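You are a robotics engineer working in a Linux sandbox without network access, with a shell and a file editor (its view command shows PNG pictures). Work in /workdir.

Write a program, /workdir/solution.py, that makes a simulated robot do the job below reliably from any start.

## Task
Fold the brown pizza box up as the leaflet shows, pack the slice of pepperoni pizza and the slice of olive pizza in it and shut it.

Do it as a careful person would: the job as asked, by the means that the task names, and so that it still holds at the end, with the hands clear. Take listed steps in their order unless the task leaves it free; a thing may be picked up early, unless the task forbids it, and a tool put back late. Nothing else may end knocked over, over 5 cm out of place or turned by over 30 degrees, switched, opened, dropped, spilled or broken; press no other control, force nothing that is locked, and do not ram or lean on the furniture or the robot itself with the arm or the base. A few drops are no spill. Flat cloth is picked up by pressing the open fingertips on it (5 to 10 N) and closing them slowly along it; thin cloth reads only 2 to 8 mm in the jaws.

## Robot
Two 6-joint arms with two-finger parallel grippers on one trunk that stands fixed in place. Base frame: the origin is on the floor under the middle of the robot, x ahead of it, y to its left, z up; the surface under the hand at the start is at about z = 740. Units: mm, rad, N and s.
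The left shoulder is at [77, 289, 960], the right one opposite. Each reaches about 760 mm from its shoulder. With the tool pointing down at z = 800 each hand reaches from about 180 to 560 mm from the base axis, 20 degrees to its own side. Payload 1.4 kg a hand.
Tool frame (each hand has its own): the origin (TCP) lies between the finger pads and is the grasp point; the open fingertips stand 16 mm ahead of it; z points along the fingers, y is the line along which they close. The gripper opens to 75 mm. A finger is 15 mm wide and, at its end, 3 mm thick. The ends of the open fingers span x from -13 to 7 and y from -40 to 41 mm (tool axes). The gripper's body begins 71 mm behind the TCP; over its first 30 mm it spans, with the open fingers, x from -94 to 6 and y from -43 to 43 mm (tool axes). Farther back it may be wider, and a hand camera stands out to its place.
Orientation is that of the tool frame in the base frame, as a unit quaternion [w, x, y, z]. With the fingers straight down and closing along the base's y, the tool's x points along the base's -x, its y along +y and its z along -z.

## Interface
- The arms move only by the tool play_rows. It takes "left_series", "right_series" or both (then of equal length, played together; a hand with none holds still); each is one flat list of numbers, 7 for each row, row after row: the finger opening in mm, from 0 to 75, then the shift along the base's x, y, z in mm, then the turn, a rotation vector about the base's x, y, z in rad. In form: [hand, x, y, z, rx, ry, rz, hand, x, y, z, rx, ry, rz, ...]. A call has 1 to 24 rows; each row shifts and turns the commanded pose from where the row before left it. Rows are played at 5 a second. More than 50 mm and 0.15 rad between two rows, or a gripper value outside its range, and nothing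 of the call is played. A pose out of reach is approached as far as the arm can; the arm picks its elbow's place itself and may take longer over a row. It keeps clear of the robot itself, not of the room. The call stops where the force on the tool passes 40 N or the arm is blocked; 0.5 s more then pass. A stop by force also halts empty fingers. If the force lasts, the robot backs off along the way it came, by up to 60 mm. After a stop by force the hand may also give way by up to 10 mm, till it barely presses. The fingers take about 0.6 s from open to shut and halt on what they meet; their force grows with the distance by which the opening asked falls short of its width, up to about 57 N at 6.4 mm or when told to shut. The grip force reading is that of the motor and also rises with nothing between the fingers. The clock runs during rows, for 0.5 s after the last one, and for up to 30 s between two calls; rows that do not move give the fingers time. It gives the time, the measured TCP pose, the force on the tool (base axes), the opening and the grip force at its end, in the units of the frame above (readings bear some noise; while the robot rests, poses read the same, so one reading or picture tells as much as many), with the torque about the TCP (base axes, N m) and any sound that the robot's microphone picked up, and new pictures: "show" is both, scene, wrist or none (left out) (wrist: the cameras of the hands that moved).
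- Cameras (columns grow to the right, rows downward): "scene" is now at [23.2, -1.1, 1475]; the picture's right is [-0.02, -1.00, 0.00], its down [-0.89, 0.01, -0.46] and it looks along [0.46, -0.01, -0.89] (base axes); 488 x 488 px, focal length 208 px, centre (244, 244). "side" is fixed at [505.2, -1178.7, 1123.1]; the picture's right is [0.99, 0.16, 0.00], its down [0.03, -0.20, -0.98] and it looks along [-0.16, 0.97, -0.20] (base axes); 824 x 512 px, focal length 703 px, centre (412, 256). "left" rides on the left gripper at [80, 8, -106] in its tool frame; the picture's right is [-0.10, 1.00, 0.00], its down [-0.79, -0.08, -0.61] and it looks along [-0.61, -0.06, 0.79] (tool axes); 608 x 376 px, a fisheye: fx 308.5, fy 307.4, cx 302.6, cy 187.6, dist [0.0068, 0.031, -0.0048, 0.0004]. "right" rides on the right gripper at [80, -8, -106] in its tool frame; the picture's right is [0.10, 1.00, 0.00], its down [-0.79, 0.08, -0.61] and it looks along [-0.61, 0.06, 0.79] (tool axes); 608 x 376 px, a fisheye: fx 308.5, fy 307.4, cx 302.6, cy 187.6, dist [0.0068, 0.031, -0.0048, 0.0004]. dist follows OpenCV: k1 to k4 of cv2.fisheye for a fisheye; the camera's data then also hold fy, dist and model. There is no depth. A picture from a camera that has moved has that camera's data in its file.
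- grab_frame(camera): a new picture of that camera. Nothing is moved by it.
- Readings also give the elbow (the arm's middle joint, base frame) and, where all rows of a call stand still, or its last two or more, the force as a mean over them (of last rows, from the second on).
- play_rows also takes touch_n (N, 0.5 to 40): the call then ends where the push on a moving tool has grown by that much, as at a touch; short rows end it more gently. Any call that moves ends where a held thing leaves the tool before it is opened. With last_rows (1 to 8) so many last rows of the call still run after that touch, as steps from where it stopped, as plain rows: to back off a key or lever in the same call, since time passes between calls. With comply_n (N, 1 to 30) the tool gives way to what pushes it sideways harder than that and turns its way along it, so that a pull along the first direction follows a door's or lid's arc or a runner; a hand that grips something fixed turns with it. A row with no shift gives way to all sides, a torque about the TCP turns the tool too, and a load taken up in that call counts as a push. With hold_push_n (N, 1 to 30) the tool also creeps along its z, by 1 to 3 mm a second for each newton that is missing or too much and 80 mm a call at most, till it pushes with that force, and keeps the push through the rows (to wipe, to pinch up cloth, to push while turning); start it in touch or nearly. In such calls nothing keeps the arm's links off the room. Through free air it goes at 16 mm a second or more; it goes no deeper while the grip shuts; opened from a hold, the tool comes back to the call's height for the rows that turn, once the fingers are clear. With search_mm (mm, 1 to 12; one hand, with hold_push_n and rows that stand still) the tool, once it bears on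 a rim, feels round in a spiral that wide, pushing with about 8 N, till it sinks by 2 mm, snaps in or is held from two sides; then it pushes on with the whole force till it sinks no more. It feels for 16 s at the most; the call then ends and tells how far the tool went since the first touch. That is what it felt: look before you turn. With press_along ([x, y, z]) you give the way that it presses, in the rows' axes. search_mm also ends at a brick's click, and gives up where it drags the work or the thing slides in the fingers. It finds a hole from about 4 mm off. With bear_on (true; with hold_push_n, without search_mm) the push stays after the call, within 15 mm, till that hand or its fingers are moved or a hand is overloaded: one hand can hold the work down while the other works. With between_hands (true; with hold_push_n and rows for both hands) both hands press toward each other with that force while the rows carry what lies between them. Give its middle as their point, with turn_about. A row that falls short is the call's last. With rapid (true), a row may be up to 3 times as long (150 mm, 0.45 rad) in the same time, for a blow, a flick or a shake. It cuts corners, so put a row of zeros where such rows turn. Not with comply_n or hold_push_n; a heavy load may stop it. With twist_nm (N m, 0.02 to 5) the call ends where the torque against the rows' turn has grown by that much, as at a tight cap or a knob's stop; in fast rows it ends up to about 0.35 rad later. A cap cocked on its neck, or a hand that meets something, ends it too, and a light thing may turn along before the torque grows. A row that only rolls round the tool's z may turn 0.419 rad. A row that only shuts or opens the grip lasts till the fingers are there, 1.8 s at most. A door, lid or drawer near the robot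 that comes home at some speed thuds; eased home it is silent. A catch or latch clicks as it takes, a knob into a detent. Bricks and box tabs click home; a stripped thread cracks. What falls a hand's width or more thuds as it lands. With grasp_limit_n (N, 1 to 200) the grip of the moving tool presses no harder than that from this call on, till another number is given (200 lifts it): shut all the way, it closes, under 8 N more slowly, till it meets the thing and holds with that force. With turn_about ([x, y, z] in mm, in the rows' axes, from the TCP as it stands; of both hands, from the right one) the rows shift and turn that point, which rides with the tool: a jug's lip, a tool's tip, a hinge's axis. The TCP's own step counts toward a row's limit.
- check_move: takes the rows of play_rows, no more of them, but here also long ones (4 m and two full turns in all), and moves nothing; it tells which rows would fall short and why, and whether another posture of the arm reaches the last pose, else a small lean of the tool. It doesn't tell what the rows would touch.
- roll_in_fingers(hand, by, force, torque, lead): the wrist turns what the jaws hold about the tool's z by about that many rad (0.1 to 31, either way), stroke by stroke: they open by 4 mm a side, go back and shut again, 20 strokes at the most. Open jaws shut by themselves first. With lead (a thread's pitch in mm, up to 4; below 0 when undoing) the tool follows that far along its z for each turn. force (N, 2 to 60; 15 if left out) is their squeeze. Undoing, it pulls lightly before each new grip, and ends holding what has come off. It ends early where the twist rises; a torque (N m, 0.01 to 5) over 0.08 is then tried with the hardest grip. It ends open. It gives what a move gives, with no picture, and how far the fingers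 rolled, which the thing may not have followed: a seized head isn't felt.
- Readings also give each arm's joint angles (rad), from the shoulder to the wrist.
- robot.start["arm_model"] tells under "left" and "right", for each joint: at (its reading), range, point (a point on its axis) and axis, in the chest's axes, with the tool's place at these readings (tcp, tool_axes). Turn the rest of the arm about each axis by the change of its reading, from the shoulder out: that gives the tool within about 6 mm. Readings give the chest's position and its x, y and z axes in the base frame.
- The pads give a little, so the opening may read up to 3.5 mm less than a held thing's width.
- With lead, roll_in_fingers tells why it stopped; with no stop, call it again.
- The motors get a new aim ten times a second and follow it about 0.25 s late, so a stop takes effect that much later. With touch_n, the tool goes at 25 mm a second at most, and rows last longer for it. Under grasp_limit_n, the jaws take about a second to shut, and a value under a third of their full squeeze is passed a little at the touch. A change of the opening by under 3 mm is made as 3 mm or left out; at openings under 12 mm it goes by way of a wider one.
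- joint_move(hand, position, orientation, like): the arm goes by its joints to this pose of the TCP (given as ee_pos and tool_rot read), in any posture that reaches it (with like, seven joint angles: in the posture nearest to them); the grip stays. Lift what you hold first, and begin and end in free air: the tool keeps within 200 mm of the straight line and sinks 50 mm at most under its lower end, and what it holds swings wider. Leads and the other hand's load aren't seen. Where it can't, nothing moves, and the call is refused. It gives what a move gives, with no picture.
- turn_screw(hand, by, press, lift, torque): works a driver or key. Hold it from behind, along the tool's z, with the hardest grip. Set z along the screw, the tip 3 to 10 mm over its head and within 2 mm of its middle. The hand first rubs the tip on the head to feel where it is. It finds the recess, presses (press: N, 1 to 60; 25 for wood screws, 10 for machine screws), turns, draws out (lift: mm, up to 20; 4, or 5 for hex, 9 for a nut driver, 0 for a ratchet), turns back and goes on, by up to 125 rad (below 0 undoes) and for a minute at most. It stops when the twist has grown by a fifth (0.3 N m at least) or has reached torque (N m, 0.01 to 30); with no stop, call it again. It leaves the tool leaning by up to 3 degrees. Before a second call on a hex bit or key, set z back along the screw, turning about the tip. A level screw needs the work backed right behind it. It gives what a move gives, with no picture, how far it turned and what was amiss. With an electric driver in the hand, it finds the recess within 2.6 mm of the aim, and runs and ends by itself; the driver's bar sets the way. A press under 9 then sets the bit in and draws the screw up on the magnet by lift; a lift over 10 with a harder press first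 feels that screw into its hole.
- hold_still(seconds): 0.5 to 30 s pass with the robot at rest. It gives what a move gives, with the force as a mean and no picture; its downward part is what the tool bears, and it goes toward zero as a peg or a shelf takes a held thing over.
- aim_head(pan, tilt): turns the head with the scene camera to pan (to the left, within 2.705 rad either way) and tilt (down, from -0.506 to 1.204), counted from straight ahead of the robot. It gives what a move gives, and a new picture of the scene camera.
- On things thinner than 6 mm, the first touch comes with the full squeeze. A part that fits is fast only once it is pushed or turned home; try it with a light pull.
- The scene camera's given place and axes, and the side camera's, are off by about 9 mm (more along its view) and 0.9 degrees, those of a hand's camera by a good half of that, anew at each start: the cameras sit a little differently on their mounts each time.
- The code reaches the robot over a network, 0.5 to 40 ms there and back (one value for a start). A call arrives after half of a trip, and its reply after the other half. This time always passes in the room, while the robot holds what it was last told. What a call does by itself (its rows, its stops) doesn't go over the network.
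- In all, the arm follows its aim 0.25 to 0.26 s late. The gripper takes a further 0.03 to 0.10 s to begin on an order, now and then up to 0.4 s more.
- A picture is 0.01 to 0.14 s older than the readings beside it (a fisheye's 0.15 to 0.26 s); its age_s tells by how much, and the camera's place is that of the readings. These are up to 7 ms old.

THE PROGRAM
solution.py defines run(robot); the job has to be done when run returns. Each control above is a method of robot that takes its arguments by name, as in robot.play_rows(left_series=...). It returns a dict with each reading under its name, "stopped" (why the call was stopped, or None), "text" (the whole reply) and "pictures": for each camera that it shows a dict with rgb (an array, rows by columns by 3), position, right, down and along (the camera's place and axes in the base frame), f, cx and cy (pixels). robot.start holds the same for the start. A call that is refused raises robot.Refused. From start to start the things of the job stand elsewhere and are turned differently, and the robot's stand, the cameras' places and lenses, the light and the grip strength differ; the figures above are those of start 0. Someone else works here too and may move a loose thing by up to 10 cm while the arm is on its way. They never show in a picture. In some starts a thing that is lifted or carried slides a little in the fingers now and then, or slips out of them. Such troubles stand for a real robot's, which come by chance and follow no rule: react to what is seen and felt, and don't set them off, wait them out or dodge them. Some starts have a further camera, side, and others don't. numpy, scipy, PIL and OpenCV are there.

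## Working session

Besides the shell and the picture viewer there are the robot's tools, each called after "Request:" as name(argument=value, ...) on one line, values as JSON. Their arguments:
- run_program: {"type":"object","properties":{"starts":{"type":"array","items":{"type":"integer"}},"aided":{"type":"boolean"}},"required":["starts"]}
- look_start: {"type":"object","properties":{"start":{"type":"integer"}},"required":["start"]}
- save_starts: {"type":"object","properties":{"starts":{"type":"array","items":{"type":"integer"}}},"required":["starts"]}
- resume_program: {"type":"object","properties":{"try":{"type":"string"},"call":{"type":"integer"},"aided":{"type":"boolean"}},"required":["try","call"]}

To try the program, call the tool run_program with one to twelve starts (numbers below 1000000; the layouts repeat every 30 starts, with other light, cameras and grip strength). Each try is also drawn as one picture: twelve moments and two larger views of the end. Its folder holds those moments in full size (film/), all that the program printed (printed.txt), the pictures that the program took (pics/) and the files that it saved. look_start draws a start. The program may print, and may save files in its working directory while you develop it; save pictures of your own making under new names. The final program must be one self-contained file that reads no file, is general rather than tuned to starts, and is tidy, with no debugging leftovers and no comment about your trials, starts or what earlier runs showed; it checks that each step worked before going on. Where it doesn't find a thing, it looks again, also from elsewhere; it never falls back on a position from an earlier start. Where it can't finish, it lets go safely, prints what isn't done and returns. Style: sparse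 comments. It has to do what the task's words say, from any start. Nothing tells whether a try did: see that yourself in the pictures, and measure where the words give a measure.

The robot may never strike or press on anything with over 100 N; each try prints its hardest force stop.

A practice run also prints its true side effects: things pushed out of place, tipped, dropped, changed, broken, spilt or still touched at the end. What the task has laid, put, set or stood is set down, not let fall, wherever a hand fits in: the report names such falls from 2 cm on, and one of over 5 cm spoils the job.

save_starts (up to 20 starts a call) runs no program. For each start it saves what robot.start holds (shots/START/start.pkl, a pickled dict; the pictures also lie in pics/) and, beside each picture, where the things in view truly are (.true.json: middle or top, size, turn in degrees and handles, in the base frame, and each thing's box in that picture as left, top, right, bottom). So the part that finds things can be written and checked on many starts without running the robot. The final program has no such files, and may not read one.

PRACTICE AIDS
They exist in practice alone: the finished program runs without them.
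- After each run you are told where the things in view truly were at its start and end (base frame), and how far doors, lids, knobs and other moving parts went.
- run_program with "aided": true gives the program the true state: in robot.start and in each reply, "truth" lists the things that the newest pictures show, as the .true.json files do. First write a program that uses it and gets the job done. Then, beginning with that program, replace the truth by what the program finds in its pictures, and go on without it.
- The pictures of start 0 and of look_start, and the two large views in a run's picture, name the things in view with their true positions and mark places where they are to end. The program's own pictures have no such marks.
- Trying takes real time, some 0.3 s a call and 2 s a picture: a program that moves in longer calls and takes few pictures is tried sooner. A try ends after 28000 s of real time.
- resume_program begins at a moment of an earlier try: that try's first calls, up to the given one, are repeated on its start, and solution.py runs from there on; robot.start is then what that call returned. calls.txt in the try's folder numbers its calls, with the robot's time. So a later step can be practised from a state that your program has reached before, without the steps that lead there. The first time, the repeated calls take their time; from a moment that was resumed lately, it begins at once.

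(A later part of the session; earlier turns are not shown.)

```bash
cd /workdir && cat src/f_plan.py src/z_run.py; sed -n 1,330p src/g_job.py
```

```text
def worth(margin):
    """How good it is to have so many millimetres to spare."""
    return np.where(margin > -5, -np.maximum(20 - margin, 0) ** 2 / 16, -np.inf)


def stacked(ways):
    """The key poses of several ways as arrays: ways by keys."""
    keys = [way.keys() for way in ways]
    return [np.array([[getattr(pose, name) for pose in row] for row in keys], float)
            for name in ("p", "r", "opening", "push")]


def spun(places):
    return Rotation.from_rotvec(places[:, 2:] * Z).as_matrix()


class Planner:
    """Chooses which hand does what, in which way, and where the box has to lie for it."""

    def __init__(self, rig):
        self.rig, self.caution = rig, 0

    def margins(self, arm, keys, places, cards=()):
        """The room that each way leaves at each place, and its planned and told joint angles."""
        p, r, opening, push = keys
        spin = spun(places)[:, None, None]
        origin = np.c_[places[:, :2], np.full(len(places), TABLE + CARD / 2)][:, None, None]
        p = origin + (spin @ p[..., None])[..., 0]
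        q, room = arm.solve(p, spin @ r)
        edge, outward = self.rig.edge
        on_table = np.where(push[..., 2] < -3, (edge - p) @ outward - opening / 2, 1e3)
        margin, told = np.minimum(room * 150, on_table).min(-1), q.copy()
        at, way = np.nonzero(margin > -5)
        if len(at):
            chain, radii, spin, tips = arm.chain, Chain.RADII, spin[at, 0], 0 if cards else 4
            push = (push[way].reshape(len(at), -1, 2, 3) @ spin.swapaxes(-1, -2)).reshape(len(at), -1, 6)
            aims = told[at, way] = q[at, way] + chain.torques(q[at, way], push) / STIFFNESS
            true = arm.balls(q[at, way], opening[way])
            margin[at, way] = np.minimum(margin[at, way], np.min([
                (np.minimum(aims - chain.low, chain.high - aims).min(-1) - 0.04) * 150,
                gap(chain.balls(aims, opening[way])[..., :-6, :], radii[:-6], TRUNK) - 10 - self.caution / 2,
                (gap(true[..., tips:, :], radii[tips:], self.rig.things.values()) - 3) * 1.5,
                gap(true[..., 4:, :], radii[4:], [TOP]) * 3,
                gap((true[..., 4:, :] - origin[at]) @ spin, radii[4:], cards) * 3], (0, 2)))
        return margin, q, told

    def footing(self, places):
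        """How far the box keeps from other things and from the table's edge at each place."""
        frames = list(panel_frames(None, self.rig.box.folds).values())
        points = np.array([frames[i][0] + frames[i][1] @ spot
                           for i, spot in zip(SAMPLES[0][::3], SAMPLES[1][::3])])
        edge, outward = self.rig.edge
        room = [gap(placed(places, points), 0, self.rig.things.values()) - 14,
                (edge - placed(places, np.zeros((1, 3)))[..., 0, :]) @ outward - 90]
        if (points[:, 2] > 20).any():
            room.append(placed(places, points[points[:, 2] > 20])[..., 0].min(-1) - 180)
        return np.min(room, 0)

    def pair(self, arms, keys, costs, found):
        """The best two ways that keep clear of each other: their worth and numbers."""
        picks, true, told = [], [], []
        for arm, key, cost, (margin, q, aims) in zip(arms, keys, costs, found):
            order = np.argsort(cost - worth(margin))[:(margin > -5).sum()]
            pick = np.r_[order[:12], order[12::len(order) // 24 + 1]]
            picks.append(pick)
            true.append(arm.balls(q[pick], key[2][pick]))
            told.append(arm.chain.balls(aims[pick], key[2][pick]))
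        apart = np.minimum(gap_between(told[0][:, None], told[1]) - 12 - self.caution,
                           gap_between(true[0][:, None], true[1]) - 4).min(-1)
        margin = np.minimum(apart, np.minimum.outer(found[0][0][picks[0]], found[1][0][picks[1]]))
        value = worth(margin) - np.add.outer(costs[0][picks[0]], costs[1][picks[1]])
        i, j = np.unravel_index(value.argmax(), value.shape)
        return value[i, j], (picks[0][i], picks[1][j])

    def choose(self, roles, walls=None, enough=-7, teams=None, moving=None):
        """The worth, arms and ways of a step, and the carry (or None) that has to come first."""
        rig, here = self.rig, self.rig.box.place
        teams = teams or [(rig.left, rig.right)[:len(roles)], (rig.right, rig.left)[:len(roles)]]
        keys = [stacked(ways) for ways in roles]
        costs = [np.array([way.cost for way in ways]) for ways in roles]
        costs = [cost - cost.min() + rig.random.random(len(cost)) * self.caution / 3 for cost in costs]
        cards = card_blocks({name: frame for name, frame in panel_frames(None, rig.box.folds).items()
                             if moving not in carried_by(name)})
        best = -np.inf, None, None, None

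        def consider(places, tolls):
            nonlocal best
            for arms in teams:
                found, bound = [], -tolls
                for arm, key, cost in zip(arms, keys, costs):
                    if bound.max() > best[0]:
                        found.append(self.margins(arm, key, places, cards))
                        bound = np.minimum(bound, (worth(found[-1][0]) - cost).max(1) - tolls)
                for i in np.argsort(-bound)[:10]:
                    if bound[i] <= best[0]:
                        break
                    if len(roles) == 1:
                        value, picks = bound[i], [(worth(found[0][0][i]) - costs[0]).argmax()]
                    else:
                        value, picks = self.pair(arms, keys, costs, [[v[i] for v in f] for f in found])
                        value -= tolls[i]
                    if value > best[0]:
                        carry = self.carry(places[i], walls) if tolls[i] else None
                        if carry or not tolls[i]:
                            best = value, arms, [ways[k] for ways, k in zip(roles, picks)], carry

        consider(here[None], np.zeros(1))
        if best[0] < enough and walls is not None:
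            turns = rad(np.arange(-60, 61, 10)) + here[2] * (abs(here[2]) > 1) if walls else [here[2]]
            places = grid(np.arange(280, 560, 20), np.arange(-200, 420, 25), turns)
            places += rig.random.uniform(-1, 1, places.shape) * vec(10, 12, 0.09 * bool(walls))
            places = places[self.footing(places) > 0]
            tolls = 5 + norm((places - here) * vec(1, 1, 150), axis=1) / 40
            for part in np.array_split(np.argsort(tolls), len(places) // 60 + 1):
                if len(part) and enough / 2 - tolls[part[0]] > best[0]:
                    consider(places[part], tolls[part])
        return best

    def rate(self, arm, ways, place):
        """The worth of each way at one place, and its joint angles."""
        margin, q, _ = self.margins(arm, stacked(ways), place[None])
        return worth(margin[0]) - [way.cost for way in ways], q[0]

    def carry(self, goal, walls):
        """An arm, a grip on a wall and a row of places that slide the box to a goal."""
        here, share = self.rig.box.place, np.linspace(0, 1, 9)[:, None]
        bows = np.r_[np.zeros((1, 3)), self.rig.random.normal(0, 1, (30, 3)) * vec(40, 40, 0.15)]
        bows = bows[np.argsort(norm(bows * vec(1, 1, 150), axis=1))]
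        paths = here + (goal - here) * share + bows[:, None] * np.sin(np.pi * share)
        room = self.footing(paths)
        ways = Pincher.ways(walls) if walls else Dragger.ways()
        keys, cost = stacked(ways), np.array([way.cost for way in ways])
        for path in paths[(room >= min(room[0, 0], 0) - 2).all(1)][:2]:
            marks = np.array([worth(self.margins(arm, keys, path[::2])[0].min(0)) - cost
                              for arm in self.rig.arms.values()])
            side, way = np.unravel_index(marks.argmax(), marks.shape)
            if marks.max() > -25:
                return list(self.rig.arms.values())[side], ways[way], path
        return None
def run(robot):
    job = Job(robot)
    steps = list(job.steps())
    with suppress(Failed):
        while steps:
            job.achieve(*steps[0])
            del steps[0]
    job.finish()
    if steps:
        print("Not done:", "; ".join(dict.fromkeys(step[0] for step in steps)))
    else:
        print("The box is folded, packed and shut.")
KINDS = "pepperoni", "olive"
SLICE_RIM = np.vstack([np.linspace((0, -49.5, 0), (side * 31.4, 44.4, 0), 12) for side in (1, -1)]
                      + [grid(range(-20, 21, 10), [49], [0])])
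SIDES, FRONT_EARS, BACK_EARS, WINGS = (
    [(name, 1), (name, -1)] for name in ("side", "front ear", "back ear", "wing"))
ROLLED = dict.fromkeys(("front", "top", "inner", *SIDES, *FRONT_EARS), (90, 0))
UNROLLED = {"front": (46, 9), "top": (45, 12), "inner": (52, 12),
            **dict.fromkeys(SIDES, (76, 3)), **dict.fromkeys(FRONT_EARS, (86, 7))}
SHUT = {"back": (88, 1), "lid": (94, 3), "flap": (85, 0), **dict.fromkeys(WINGS, (93, 0))}
OPEN = {"back": (42, 9), "lid": (42, 9), "flap": (58, 9)}


def room_in_box(places):
    """How far slices at these places in the box keep from where the wings and the flap go."""
    return (vec(79, 80) - np.abs(placed(places, SLICE_RIM)[..., :2] - vec(0, 2))).min((-1, -2))


def free_berths(taken):
    """The best place in the box for each turn of a slice, beside one that is or will be there."""
    berths = []
    for angle in rad(np.arange(0, 360, 30)):
        places = grid(*[np.arange(-48, 49, 6)] * 2, [angle])
        others = placed(places * vec(-1, -1, 1) + np.pi * Z if taken is None else taken[None], SLICE_RIM)
        between = norm(placed(places, SLICE_RIM)[:, :, None] - others[:, None], axis=-1).min((1, 2))
        room = np.minimum(room_in_box(places), between - 7)
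        berths.append((places[room.argmax()], room.max()))
    return [(place, room) for place, room in berths if room > 1]


class Job(Rig):
    """The steps of the job; each looks first, acts, and tells whether it has worked."""

    def __init__(self, robot):
        super().__init__(robot)
        self.planner = Planner(self)
        self.walls, self.slices, self.board, self.leaflet = [], {}, None, None

    def track(self, view, hinges=(), held=False):
        return self.box.locate(view, hinges, held) > 0.3

    def box_picture(self, arm):
        """A hand's picture, in which other things of the card's colour are marked, too."""
        view = self.picture(arm.side)
        view.paint(view.free, placed(self.board, grid((-82, 0, 82), range(-132, 133, 66), (0, 22))), 0)
        if arm.load:
            (p, r), grip = arm.pose(), arm.load[0]
            rim = np.vstack([SLICE_RIM * vec(1.3, 1.2, 1) + height * Z for height in (-8, 24)])
            view.paint(view.free, p + (rim - grip.p) @ grip.r @ r.T, 0)
        return view

    def glance(self, arm, *hinges, held=False):
        arm.wait(2)
        self.play()
        return self.track(self.box_picture(arm), hinges, held)

    def look(self, arm, *hinges):
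        before = self.box.place
        if not self.glance(arm, *hinges):
            raise Failed("the box can't be made out")
        if apart(before, self.box.place) > 40:
            raise Failed("the box has moved")

    def viewpoint(self, arm, spot, place=None, unlike=(), distances=(110, 160)):
        """Bring a hand's camera over a spot, in a posture near the present one or unlike some."""
        ways = Viewer.ways(spot, distances)
        marks, q = self.planner.rate(arm, ways, self.box.place if place is None else place)
        marks += np.minimum(self.room(arm, q[:, 0]), 0) * 3
        if len(unlike):
            marks += 12 * np.min([norm((q[:, 0] - old) * vec(1, 1, 1, 1, 2, 0.6), axis=1)
                                  for old in unlike], 0)
        else:
            marks -= 3 * norm(q[:, 0] - arm.q, axis=1)
        if marks.max() < -60:
            raise OutOfReach(f"the {arm.side} camera can't get near")
        self.visit(arm, ways[marks.argmax()].pose, place)
        arm.wait(2)
        self.play()

    def inspect(self, arm, spot, *hinges):
        tried = []
        for _ in range(3):
            self.viewpoint(arm, spot, unlike=tried)
            if self.track(self.box_picture(arm), hinges):
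                return
            tried.append(arm.q)
        raise Failed("the box can't be made out")

    def turned_out(self, arm, hoped, feared):
        """Look whether the box has the folds hoped for."""
        tried = []
        self.box.loosen(3)
        for _ in range(4):
            self.viewpoint(arm, vec(0, -40, 35), unlike=tried)
            state = self.box.recognise(self.box_picture(arm), (hoped, feared))
            if state:
                return state is hoped
            tried.append(arm.q)
        raise Failed("the box can't be made out")

    def hand_for(self, place):
        return min(self.arms.values(), key=lambda arm: norm(arm.chain.foot[:2] - place[:2]))

    def overview(self):
        """A scene picture with the arms out of the way, and the box's place in it."""
        for arm in self.arms.values():
            self.park(arm)
        for pan, tilt in ((0.4, 1.1), (-0.4, 1.1), (0, 0.9), (0, 1.1)):
            scene = self.picture("scene")
            place, mark = find_box(scene, self.box.folds)
            if mark > 0.33:
                return scene, vec(*place[:2], wrap(place[2]))
            with suppress(self.robot.Refused, AttributeError):
                self.robot.aim_head(pan=pan, tilt=tilt)
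        raise Failed("the box isn't in sight")

    def find_again(self):
        self.box.loosen(8)
        arm = self.hand_for(self.box.place)
        try:
            self.park(self.other(arm))
            self.inspect(arm, 20 * Z)
        except Failed:
            self.box.x[:3] = self.overview()[1]
            self.box.loosen(15)
            self.inspect(self.hand_for(self.box.place), 20 * Z)

    def survey(self):
        """Find the things, and learn each arm's errors from how its camera sees the flat blank."""
        self.box = Tracker(self.arms)
        scene, first = self.overview()
        self.box.x[:3] = first
        self.box.update(scene, first)
        self.note_surroundings([scene])
        views = []
        for arm in sorted(self.arms.values(), key=lambda arm: -arm.sign * first[1]):
            tried = []
            spots = sorted(grid([0], (-110, -30, 50, 130, 210), [0]),
                           key=lambda spot: norm(placed(first, spot[None]) - arm.chain.foot))
            for spot in (spots[0], spots[3], spots[1], spots[2], spots[0], spots[1]):
                with suppress(OutOfReach):
                    self.viewpoint(arm, spot, unlike=tried, distances=(90, 140) if tried else (190,))
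                    view = self.box_picture(arm)
                    self.box.see_fingertips(view)
                    views += [view] * self.box.calibrate(view, 48 if tried else 98)
                    tried.append(arm.q)
            self.park(arm)
        scene, last = self.overview()
        self.note_surroundings([scene, *views])
        return len(views) > 6 and apart(last, self.box.place) < 12

    def note_surroundings(self, views):
        self.board, self.leaflet = None, None
        self.check_surroundings(views)
        self.edge = find_table_edge(views[0], self.box.place)

    def check_surroundings(self, views):
        self.board = find_board(views[0], self.box.frames(), self.board)[0]
        self.leaflet = find_leaflet(views, self.leaflet)[0]
        self.things = {"board": board_block(self.board), "leaflet": leaflet_block(self.leaflet)}

    def prepare(self, *roles, enough=-7, **options):
        """Choose the hands and ways for a step, and first slide the box to where they reach."""
        self.check_surroundings([self.picture("scene")])
        for _ in range(4):
            _, arms, ways, carry = self.planner.choose(roles, self.walls, enough, **options)
            if not arms:
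                break
            if not carry:
                self.park(self.other(arms[-1]))
                return *arms, *ways
            self.carry(*carry)
            enough -= 8
        raise Failed("the hands find no room")

    def carry(self, arm, way, path):
        self.park(self.other(arm))
        if self.walls:
            rest = self.pinch(arm, way, way.wall, 14)
            hold = way.pose(16)
        else:
            self.visit(arm, way.pose(72))
            self.look(arm)
            self.move(arm, way.pose(12), step=12)
            self.move(arm, way.pose(2, -8 * Z), rows=7)
            ahead = unit(vec(*(path[-1] - path[0])[:2], 0)) @ turn(Z, path[0, 2])
            hold = way.pose(2, 2.5 * ahead - 8 * Z)
        for place in path[1:]:
            self.move(arm, hold, place, step=10)
        self.settle(arm, 3)
        self.box.x[:3] = path[-1]
        self.box.loosen(5 if self.walls else 20)
        arm.withdraw(62, max(arm.opening, 45))
        if self.walls:
            self.box.expect(way.wall, rest, 5)
        if not self.glance(arm):
            self.find_again()

    def pinch(self, arm, way, wall, height, held=False):
        self.visit(arm, way.pose(72, 45, wall=wall, aside=6))
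        if held:
            self.glance(arm, held=True)
        else:
            self.look(arm)
        aside = 0 if wall == "front" else 24 * np.cos(rad(self.box.angle(wall)))
        self.move(arm, way.pose(66, 45, wall=wall, aside=aside))
        self.settle(arm, 2.5)
        self.move(arm, way.pose(height, 45, wall=wall, aside=aside / 2), step=10)
        self.settle(arm)
        self.move(arm, way.pose(height, wall=wall), rows=5)
        self.clench(arm, 8)
        arm.wait(2)
        self.play(grasp_limit_n=30)
        rest = self.box.angle(wall)
        self.box.loosen(4)
        self.box.expect(wall, 88, 3)
        return rest

    def crease(self, hinge, length, top, enough):
        arm, way = self.prepare(Creaser.ways(hinge))
        self.visit(arm, way.pose(0, 75, 22, 75))
        for _ in range(9):
            views = way.views()
            self.move(arm, views[self.planner.rate(arm, views, self.box.place)[0].argmax()].pose, step=15)
            self.look(arm, hinge)
            if self.box.angle(hinge) > enough:
                return True
            if self.planner.rate(arm, [way], self.box.place)[0][0] < -30 - way.cost:
                break
            reached = self.stroke(arm, way, length, self.box.angle(hinge), top)
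            self.box.expect(hinge, 0.58 * (reached - 16), 12)
            self.box.loosen(4)
        return False

    def stroke(self, arm, way, length, angle, top):
        """Roll the panel up by its gripped edge or, once it is steep, sweep it over."""
        def put(*where, rows=1, step=30, **forces):
            self.move(arm, way.pose(*where, **forces), rows=rows, step=step)

        out, up = length * upward(angle)[1:]
        back, start, lean = min(70 - out, 44 if top < 160 else 48), 5.5 if angle < 4 else 1, 0
        put(start, 75, back, 62)
        put(start, 75, back, 16, step=10)
        self.settle(arm)
        put(start, 75, back, 7, step=6)
        put(start, 75, back, 5 if angle < 4 else 3, press=18, share=0, rows=3)
        width, reached = back + out, angle
        if angle < 30:
            for i, opening in enumerate(np.arange(72, width - 17, -3)):
                put(start * max(0.4, 1 - i / 11), max(opening, width - 2), back - min(i + 1, 2),
                    opening=opening, press=18, share=0, rows=1 + (opening < width + 4))
            self.play(grasp_limit_n=9)
            width, back = arm.width, np.clip(arm.width + 1 - out, back - 10, back + 5)
        elif angle < 45:
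            put(0, width, back, press=23, rows=3)
            self.play(grasp_limit_n=9)
        if angle < 45:
            put(0, width, back, opening=width - 9, press=23, pull=2)
            arm.wait(3)
            while lean < 31 and reached < 100:
                reached += 3
                _, x, z = back * Y + length * upward(reached)
                width = np.sqrt(max(x * x + z * z - up * up, 100))
                lean = deg(np.arctan2(z, x) - np.arctan2(up, width))
                put(-lean, width - 1, back, opening=width - 8, press=23, roll=min(270, lean * 15), pull=3)
            self.play(grasp_limit_n=16 if angle < 20 else 11)
        if reached - lean > 36 and back > 33:
            top = top if back > 43 else min(top, 132)
            for reached in (*np.arange(reached + 8, top, 8), top):
                reach = min(0.62 * length, 0.545 * back / np.sin(rad(max(reached, 92) - 33)))
                _, x, z = back * Y + reach * upward(reached) - 2 * upward(reached + 90) - CARD / 2 * Z
                over = reached > 115
                lean = min(33, lean + 8, deg(np.arctan2(z, x)) if over else 33)
                width = max((np.hypot(x, z) - 2) * over, (back * Y + length * upward(reached)) @ upward(lean))
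                put(-lean, min(width, 75), back, press=np.interp(reached, [130, 170], [23, 18]),
                    roll=np.interp(reached, [100, 160], [250, -60]), pull=3)
            arm.wait(2)
            self.play(grasp_limit_n=14)
            put(-lean, arm.width, back, press=11, rows=2)
            put(-25, back + 5, back, press=13, roll=100, rows=6)
            put(-12, 72, back, press=12, rows=3)
        arm.line(opening=75, rows=3)
        arm.withdraw(22)
        put(0, 75, back, 66, step=15)
        return reached

    def hold_down(self, arm, way):
        self.visit(arm, way.pose(60))
        self.clench(arm)
        self.move(arm, way.pose(16), step=15)
        self.move(arm, way.pose(5), step=5)
        self.move(arm, way.pose(1, 4), rows=4)
        self.move(arm, way.pose(0, 20))
        self.play()
        self.box.loosen(1.5)

    def fold_ear(self, hinge, enough):
        side, root = PANELS[hinge][:2]
        spots = [(0, -40), (0, 40), *grid((-60, 0, 60), (170, 240, -175)[:2 + (self.box.angle("front") < 10)])]
        arm, holder, way, hold = self.prepare(
            Sweeper.ways(hinge, self.box.folds), Presser.ways(spots, root), enough=-16)
        self.hold_down(holder, hold)
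        self.visit(arm, way.hover(-12).off(15 * Z, 75))
        self.look(arm, side, hinge)
        way.frame, start = panel_frames(None, self.box.folds)[side], self.box.angle(hinge) - 12
        self.move(arm, way.hover(start))
        self.clench(arm)
        self.move(arm, way.pose(start).off(6 * hinge[1] * X), step=10)
        self.settle(arm, 2.5)
        for angle in np.linspace(start, EAR_FOLD, 18):
            self.move(arm, way.pose(angle, np.interp(angle - start, [10, 26], [0, 1.4])))
        arm.wait(2)
        self.play()
        for angle in np.linspace(EAR_FOLD - 20, 80, 4):
            self.move(arm, way.pose(angle, 0))
        self.play()
        for hand in (arm, holder):
            hand.withdraw(0)
            hand.shift(72 * Z, step=20)
        self.box.expect(hinge, 84, 10)
        self.box.expect(side, self.box.angle(side) - 4, 5)
        self.box.loosen(2)
        self.park(holder)
        self.inspect(arm, root * vec(0.6, 1, 0) + 20 * Z, side, hinge)
        return self.box.angle(hinge) > enough

    def roll_front(self):
        arm, holder, way, hold = self.prepare(Roller.ways(), SideHolder.ways(), enough=-14)
        self.pinch(holder, hold, SIDES[0], 8)
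        holder.withdraw(65, 35)
        self.box.expect(SIDES[0], 77, 3)
```

```bash
cd /workdir && sed -n 331,700p src/g_job.py
```

```text
        self.pinch(holder, hold, SIDES[1], 8)
        spin = turn(Z, self.box.place[2])
        self.inspect(arm, vec(0, -120, 0))
        home = holder.pose()[0] - 1.5 * Z
        holder.shift(20 * Z, push=0.5 * Z, step=6)
        self.settle(holder)
        self.visit(arm, way.under(-212, 55))
        self.clench(arm)
        for y, z in ((-203, 7), (-199, 4)):
            self.move(arm, way.under(y, z), step=8)
            self.settle(arm, 1)
        self.move(arm, way.under(-187, 5, Y), step=4)
        self.play()
        holder.line(home, push=spin @ vec(0, -1, -20), rows=8)
        self.move(arm, way.under(-185, 13, (0, 2.5, 2)), rows=8)
        for angle in range(10, 91, 5):
            self.move(arm, way.raising(angle))
        self.play()
        for hinge, angle in zip(("front", "top", "inner", *FRONT_EARS), (89, 9, 6, 90, 90)):
            self.box.expect(hinge, angle, 3)
        self.box.x[:2] -= 0.6 * holder.lag()[:2]
        self.box.loosen(4)
        if self.glance(arm, "front", held=True) and self.box.angle("front") < 70:
            raise Failed("the front wall stayed down")
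        self.move(arm, way.rolling(10, 7, 33, -32, 3.5, 48), rows=8)
        holder.line(push=spin @ vec(0, -3, -20), rows=8)
        for top in (15, 25, 35, 45):
            self.move(arm, way.rolling(top, 13, 32, -38, 5, 48), rows=3)
        self.play(grasp_limit_n=25)
        self.move(arm, way.bent(), rows=4)
        holder.line(push=-10 * Z, rows=4)
        self.play()
        holder.withdraw(65, 35)
        self.play()
        for hinge, angle in zip(("top", "inner", *SIDES, *FRONT_EARS), (60, 13, 80, 86, 107, 95)):
            self.box.expect(hinge, angle, 4)
        self.box.loosen(2)
        self.pinch(holder, hold, SIDES[0], 8, held=True)
        holder.line(holder.pose()[0] - 2 * Z, push=spin @ vec(0, -3, -20), rows=4)
        for hinge, angle in zip(("top", SIDES[0], FRONT_EARS[0]), (73, 90, 90)):
            self.box.expect(hinge, angle, 3)
        self.glance(arm, held=True)
        self.move(arm, way.bent(1), rows=8)
        arm.wait(2)
        self.play()
        self.move(arm, way.rolled(70), rows=8)
        for angle in range(80, 161, 10):
            self.move(arm, way.rolled(angle), rows=3)
            arm.wait(1)
        self.play(grasp_limit_n=25)
        for _ in range(4):
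            self.move(arm, way.squeezing(3, arm.width + 3), rows=3)
            for share in np.linspace(0.2, 1, 5):
                self.move(arm, way.squeezing(3 - 7 * share, arm.width * (1 - share)), rows=2)
                arm.wait(2)
            self.play(grasp_limit_n=40)
            if arm.width < 10.5:
                break
        self.move(arm, way.squeezing(-1, 0), rows=2)
        for limit in (20, 8, 5, 3, 1):
            arm.line(opening=0, push=-5 * Z, rows=2)
            arm.wait(4)
            self.play(grasp_limit_n=limit)
        arm.withdraw(62, 35)
        self.play(grasp_limit_n=20)
        self.park(arm)
        holder.withdraw(65, 35)
        self.play()
        return self.turned_out(holder, ROLLED, UNROLLED)

    def latch(self):
        arm, way = self.prepare(Latcher.ways())
        self.visit(arm, way.ridge(35).off(0, 75))
        self.look(arm)
        self.clench(arm)
        self.move(arm, way.ridge(15))
        self.settle(arm, 1)
        self.move(arm, way.ridge(1), step=5)
        self.move(arm, way.ridge(0, 22), rows=12)
        arm.wait(2)
        self.play()
        arm.withdraw(40)
        self.play()
        self.box.loosen(2)
        return self.clicks > 1

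    def raise_back(self):
        holds = [way for way in Presser.ways(grid((-40, 0, 40), (-20, 15)), 15 * Y) if way.clears_walls()]
        arm, holder, way, hold = self.prepare(Hoister.ways(WINGS), holds, enough=-10, moving="back")
        self.inspect(holder, 20 * Z)
        self.hold_down(holder, hold)
        wing, start = self.pinch(arm, way, way.wall, 14), self.box.angle("back")
        for angle in np.linspace(start, way.top, 16):
            self.move(arm, way.raised(angle, 3.5))
        arm.wait(3)
        self.play()
        for angle in np.linspace(way.top, 20, 10):
            self.move(arm, way.raised(angle))
        arm.withdraw(50, 30)
        self.play()
        holder.withdraw(0)
        holder.shift(72 * Z, step=20)
        self.box.expect(way.wall, wing, 3)
        self.box.expect("back", 20, 8)
        self.box.loosen(3)
        self.park(arm)
        self.inspect(holder, vec(0, 60, 40), "back")
        if self.box.angle("back") > 11:
            return True
        self.check_ears()
        return False

    def floor_at(self, place):
        if (np.abs(within(self.box.place, place)[:2]) < 88).all():
            return CARD
        return BOARD[2] * (np.abs(within(self.board, place)) < BOARD + 12)[:2].all()

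    def spot_slices(self, arm, kinds, near, span):
        arm.wait(2)
        self.play()
        view = self.picture(arm.side)
        for kind in kinds:
            place, _ = find_slice(view, kind, self.floor_at(near), near, span)
            place, mark = find_slice(view, kind, self.floor_at(place), place, 50)
            if mark > 0.66:
                self.slices[kind] = place

    def find_slices(self):
        """Look for the missing slices on the board, in the box, and on the table round them."""
        ends = [self.board + turn(Z, self.board[2]) @ (far * Y) for far in (70, -70)]
        between = [self.board + (self.box.place - self.board) * share for share in (0.35, 0.65)]
        tried = []
        for again, spot in enumerate([self.board, self.box.place, *ends, *between] * 2):
            missing, arm = set(KINDS) - set(self.slices), self.hand_for(spot)
            if not missing:
                return
            self.park(self.other(arm))
            with suppress(OutOfReach):
                self.viewpoint(arm, 20 * Z, spot, tried * (again > 5), (140, 190))
                self.spot_slices(arm, missing, spot, 200)
                tried.append(arm.q)
        raise Failed("a slice isn't in sight")

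    def pack(self):
        self.find_slices()
        inside = {kind: within(self.box.place, place) for kind, place in self.slices.items()}
        packed = [kind for kind in KINDS if room_in_box(inside[kind]) > -1]
        if len(packed) == len(KINDS):
            return True
        berths, kinds = free_berths(inside[packed[0]] if packed else None), set(KINDS) - set(packed)
        if not berths:
            berths, kinds = free_berths(None), packed
        grips = Server.ways()
        marks = {(arm, kind): self.planner.rate(arm, grips, self.slices[kind])[0]
                 for arm in self.arms.values() for kind in sorted(kinds)}
        arm, kind = max(marks, key=lambda key: marks[key].max())
        best = marks[arm, kind].max()
        if best < -9 and self.rake(min(kinds, key=lambda kind: self.slices[kind][0])):
            return False
        ways = [Server(*grip.grip, berth, -mark - room / 2) for berth, room in berths
                for grip, mark in zip(grips, marks[arm, kind]) if mark > best - 7]
        if not ways:
            raise Failed("a slice is out of reach")
        self.serve(*self.prepare(ways, enough=-10, teams=[(arm,)]), kind)
        return False

    def serve(self, arm, way, kind):
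        seen = self.slices.pop(kind)
        self.visit(arm, way.hover(self.floor_at(seen)), seen)
        self.spot_slices(arm, [kind], seen, 130)
        if kind not in self.slices or apart(seen, self.slices[kind]) > 35:
            return
        place, middle = self.slices.pop(kind), np.zeros(3)
        floor = self.floor_at(place)
        self.move(arm, way.pose(middle, floor + 28, 70), place, step=12)
        self.settle(arm, 2)
        self.move(arm, way.pose(middle, floor, 64), place, step=6)
        self.settle(arm, 1)
        self.clench(arm, SOFT)
        if arm.width < 15:
            raise Failed("the fingers missed the slice")
        arm.load = way, place
        self.move(arm, way.pose(middle, 85, 0), place, step=12)
        self.play()
        self.visit(arm, way.pose(way.berth, 85, 0))
        self.look(arm)
        if arm.width < 15:
            raise Failed("the slice has slipped out")
        self.lay(arm, way, self.box.place + turn(Z, self.box.place[2]) @ way.berth)
        self.box.loosen(2)
        self.glance(arm)
        self.spot_slices(arm, KINDS, self.box.place, 110)

    def lay(self, arm, way, place):
        floor, middle = self.floor_at(place), np.zeros(3)
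        self.move(arm, way.pose(middle, 62, 0), place, step=12)
        self.settle(arm, 2)
        self.move(arm, way.pose(middle, floor + 9, 0), place, step=10)
        self.move(arm, way.pose(middle, floor, 0), place, step=4)
        self.settle(arm, 1)
        arm.load = None
        arm.grip(arm.width + 12)
        self.play()
        self.move(arm, way.pose(middle, 85, arm.opening), place, step=12)

    def rake(self, kind):
        place = self.slices[kind]
        arm = self.hand_for(place)
        middle = placed(place, vec(0, 12, 0)[None])[0]
        away = middle - arm.chain.foot
        frame = vec(*middle[:2], np.arctan2(away[1], away[0]))
        spin = turn(Z, frame[2])
        rim = (placed(place, slice_pattern(kind)[0]) - middle) @ spin
        beyond = rim[np.abs(rim[:, 1]) < 20, 0].max() + 28
        pull = (vec(*self.board[:2], TABLE) - middle) @ spin - 30 * X
        ways = [Raker(beyond, pull, pitch) for pitch in range(15, 56, 5)]
        marks = self.planner.rate(arm, ways, frame)[0]
        if pull[0] > -12 or marks.max() < -60:
            return False
        way = ways[marks.argmax()]
        del self.slices[kind]
        self.park(self.other(arm))
        self.visit(arm, way.pose(0, 70), frame)
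        self.spot_slices(arm, [kind], place, 130)
        frame[:2] += self.slices.pop(kind, place)[:2] - place[:2]
        self.move(arm, way.pose(0, 17), frame, step=8)
        self.settle(arm, 1)
        self.move(arm, way.pose(1, 17), frame, step=6)
        arm.shift(spin @ vec(8, 0, 8))
        arm.shift(50 * Z)
        self.play()
        return True

    def shut(self):
        arm, tucker, way, tuck = self.prepare(Lowerer.ways(), Tucker.ways(), enough=-10, moving="back")
        self.inspect(tucker, vec(0, 0, 40), "back")
        self.visit(tucker, tuck.holding().off(45 * upward(50, -1)))
        self.move(tucker, tuck.holding().off(10 * upward(50, -1)), step=10)
        self.settle(tucker, 1)
        self.move(tucker, tuck.holding().off(0), step=4)
        self.move(tucker, tuck.holding(), rows=4)
        self.play(grasp_limit_n=30)
        start = max(2, self.box.angle("back") - 11)
        self.visit(arm, way.raising(start).off(60 * upward(55)))
        for angle in np.linspace(start, 90, 18):
            self.move(arm, way.raising(angle), step=18)
        for angle in range(12, 61, 4):
            self.move(arm, way.lowering(angle))
        self.play()
        tucker.withdraw(0)
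        self.move(tucker, tuck.holding().off(vec(0, -60, 4)), step=15)
        self.play()
        self.box.expect("back", 90.5, 0.5)
        self.box.expect("lid", 57, 4)
        self.box.loosen(3)
        self.visit(tucker, tuck.tucking(57, 55, 0).off(vec(0, -15, 40), 75))
        self.glance(tucker, "lid", "flap", held=True)
        lid, flap = self.box.angle("lid"), self.box.angle("flap")
        self.move(tucker, tuck.tucking(lid, flap, 0).off(25 * Z), rows=3)
        self.move(tucker, tuck.tucking(lid, flap - 14, 0), step=8)
        self.settle(tucker)
        for step in ((lid, flap + 6, 0.5), (lid + 3, flap + 16, 1.3)):
            self.move(tucker, tuck.tucking(*step), rows=3)
        self.play(grasp_limit_n=20)
        self.move(arm, way.lowering(60).off(vec(0, 25, 30)))
        self.move(arm, way.backing().off(vec(0, 15, 50)))
        self.move(arm, way.backing().off(8 * Y), step=12)
        self.settle(arm)
        self.move(arm, way.backing(), step=4)
        self.play()
        for lid, flap, force in ((64, 80, 2.5), (68, 92, 3.6), (72, 104, 4.5), (76, 104, 4.5), (79, 101, 4)):
            self.move(tucker, tuck.tucking(lid, flap, force), rows=3)
            self.move(arm, way.backing(force * np.sin(rad(lid + flap - 90))), rows=3)
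            self.insist(arm, tucker)
        self.move(tucker, tuck.tucking(79, 101, 0).off(vec(0, -10, 3)), rows=3)
        self.move(arm, way.backing(), rows=3)
        self.move(tucker, tuck.pressing(55).off(-20 * Y, 34))
        self.move(tucker, tuck.pressing(50), rows=3)
        self.move(tucker, tuck.pressing(28), step=8)
        self.move(tucker, tuck.pressing(0, 3), step=5)
        self.insist(tucker)
        tucker.withdraw(50)
        self.move(arm, way.backing().off(20 * Y))
        arm.shift(50 * Z)
        self.play()
        self.park(arm)
        return self.turned_out(tucker, SHUT, OPEN) and self.box.angle("lid") > 85

    def let_go(self):
        """Put back what is held, and lift the fingers off the work."""
        for arm in self.arms.values():
            if arm.rows:
                arm.forget_plan()
        for arm in self.arms.values():
            if arm.load and arm.width > 15:
                way, place = arm.load
                self.visit(arm, way.pose(np.zeros(3), 85, 0), place)
                self.lay(arm, way, place)
            arm.load = None
            if self.room(arm, arm.q_plan) < -5:
                arm.retreat()
            self.play(grasp_limit_n=20)

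    def achieve(self, what, tries, step, *details):
        self.planner.caution, lost = 0, False
        for _ in range(tries):
            try:
                if lost:
                    self.let_go()
                    if step != self.survey:
                        self.find_again()
                lost = False
                if step(*details):
                    return
            except Failed as trouble:
                self.report(what, trouble)
                self.planner.caution, lost = min(self.planner.caution + 5, 12), True
        raise Failed(what)

    def report(self, what, trouble):
        print(f"Trouble with '{what}': {trouble}")

    def finish(self):
        for _ in range(3):
            with suppress(Failed):
                self.let_go()
                for arm in self.arms.values():
                    self.park(arm)
                return

    def make_room(self):
        self.prepare(Roller.ways(), SideHolder.ways(), enough=-11)
        return True

    def raise_side(self):
        sides = [hinge for hinge in SIDES if hinge not in self.walls]
        hinge = max(sides, key=lambda side: self.planner.choose([Creaser.ways(side)])[0])
        if self.crease(hinge, 48.2, 142, 72):
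            self.walls.append(hinge)
        return len(self.walls) == 2

    def check_ears(self):
        arm = self.hand_for(placed(self.box.place, 80 * Y[None])[0])
        self.park(self.other(arm))
        self.inspect(arm, vec(0, 80, 25), *BACK_EARS)
        return all(self.box.angle(ear) > 80 or self.fold_ear(ear, 80) for ear in BACK_EARS)

    def steps(self):
        yield "find the things", 4, self.survey
        yield "raise the side walls", 10, self.raise_side
        yield "make room for the front wall", 4, self.make_room
        for ear in FRONT_EARS + BACK_EARS:
            yield f"fold the {ear[0]}s in", 6, self.fold_ear, ear, 76
        yield "roll the front wall over", 5, self.roll_front
        yield "press its tabs home", 4, self.latch
        yield "keep the back ears in", 5, self.check_ears
        for wing in WINGS:
            yield "raise the lid's wings", 6, self.crease, wing, 38, 180, 84
        yield "raise the lid's flap", 5, self.crease, "flap", 39, 115, 48
        yield "raise the back wall", 5, self.raise_back
        yield "pack the slices", 14, self.pack
        yield "shut the lid", 6, self.shut
```

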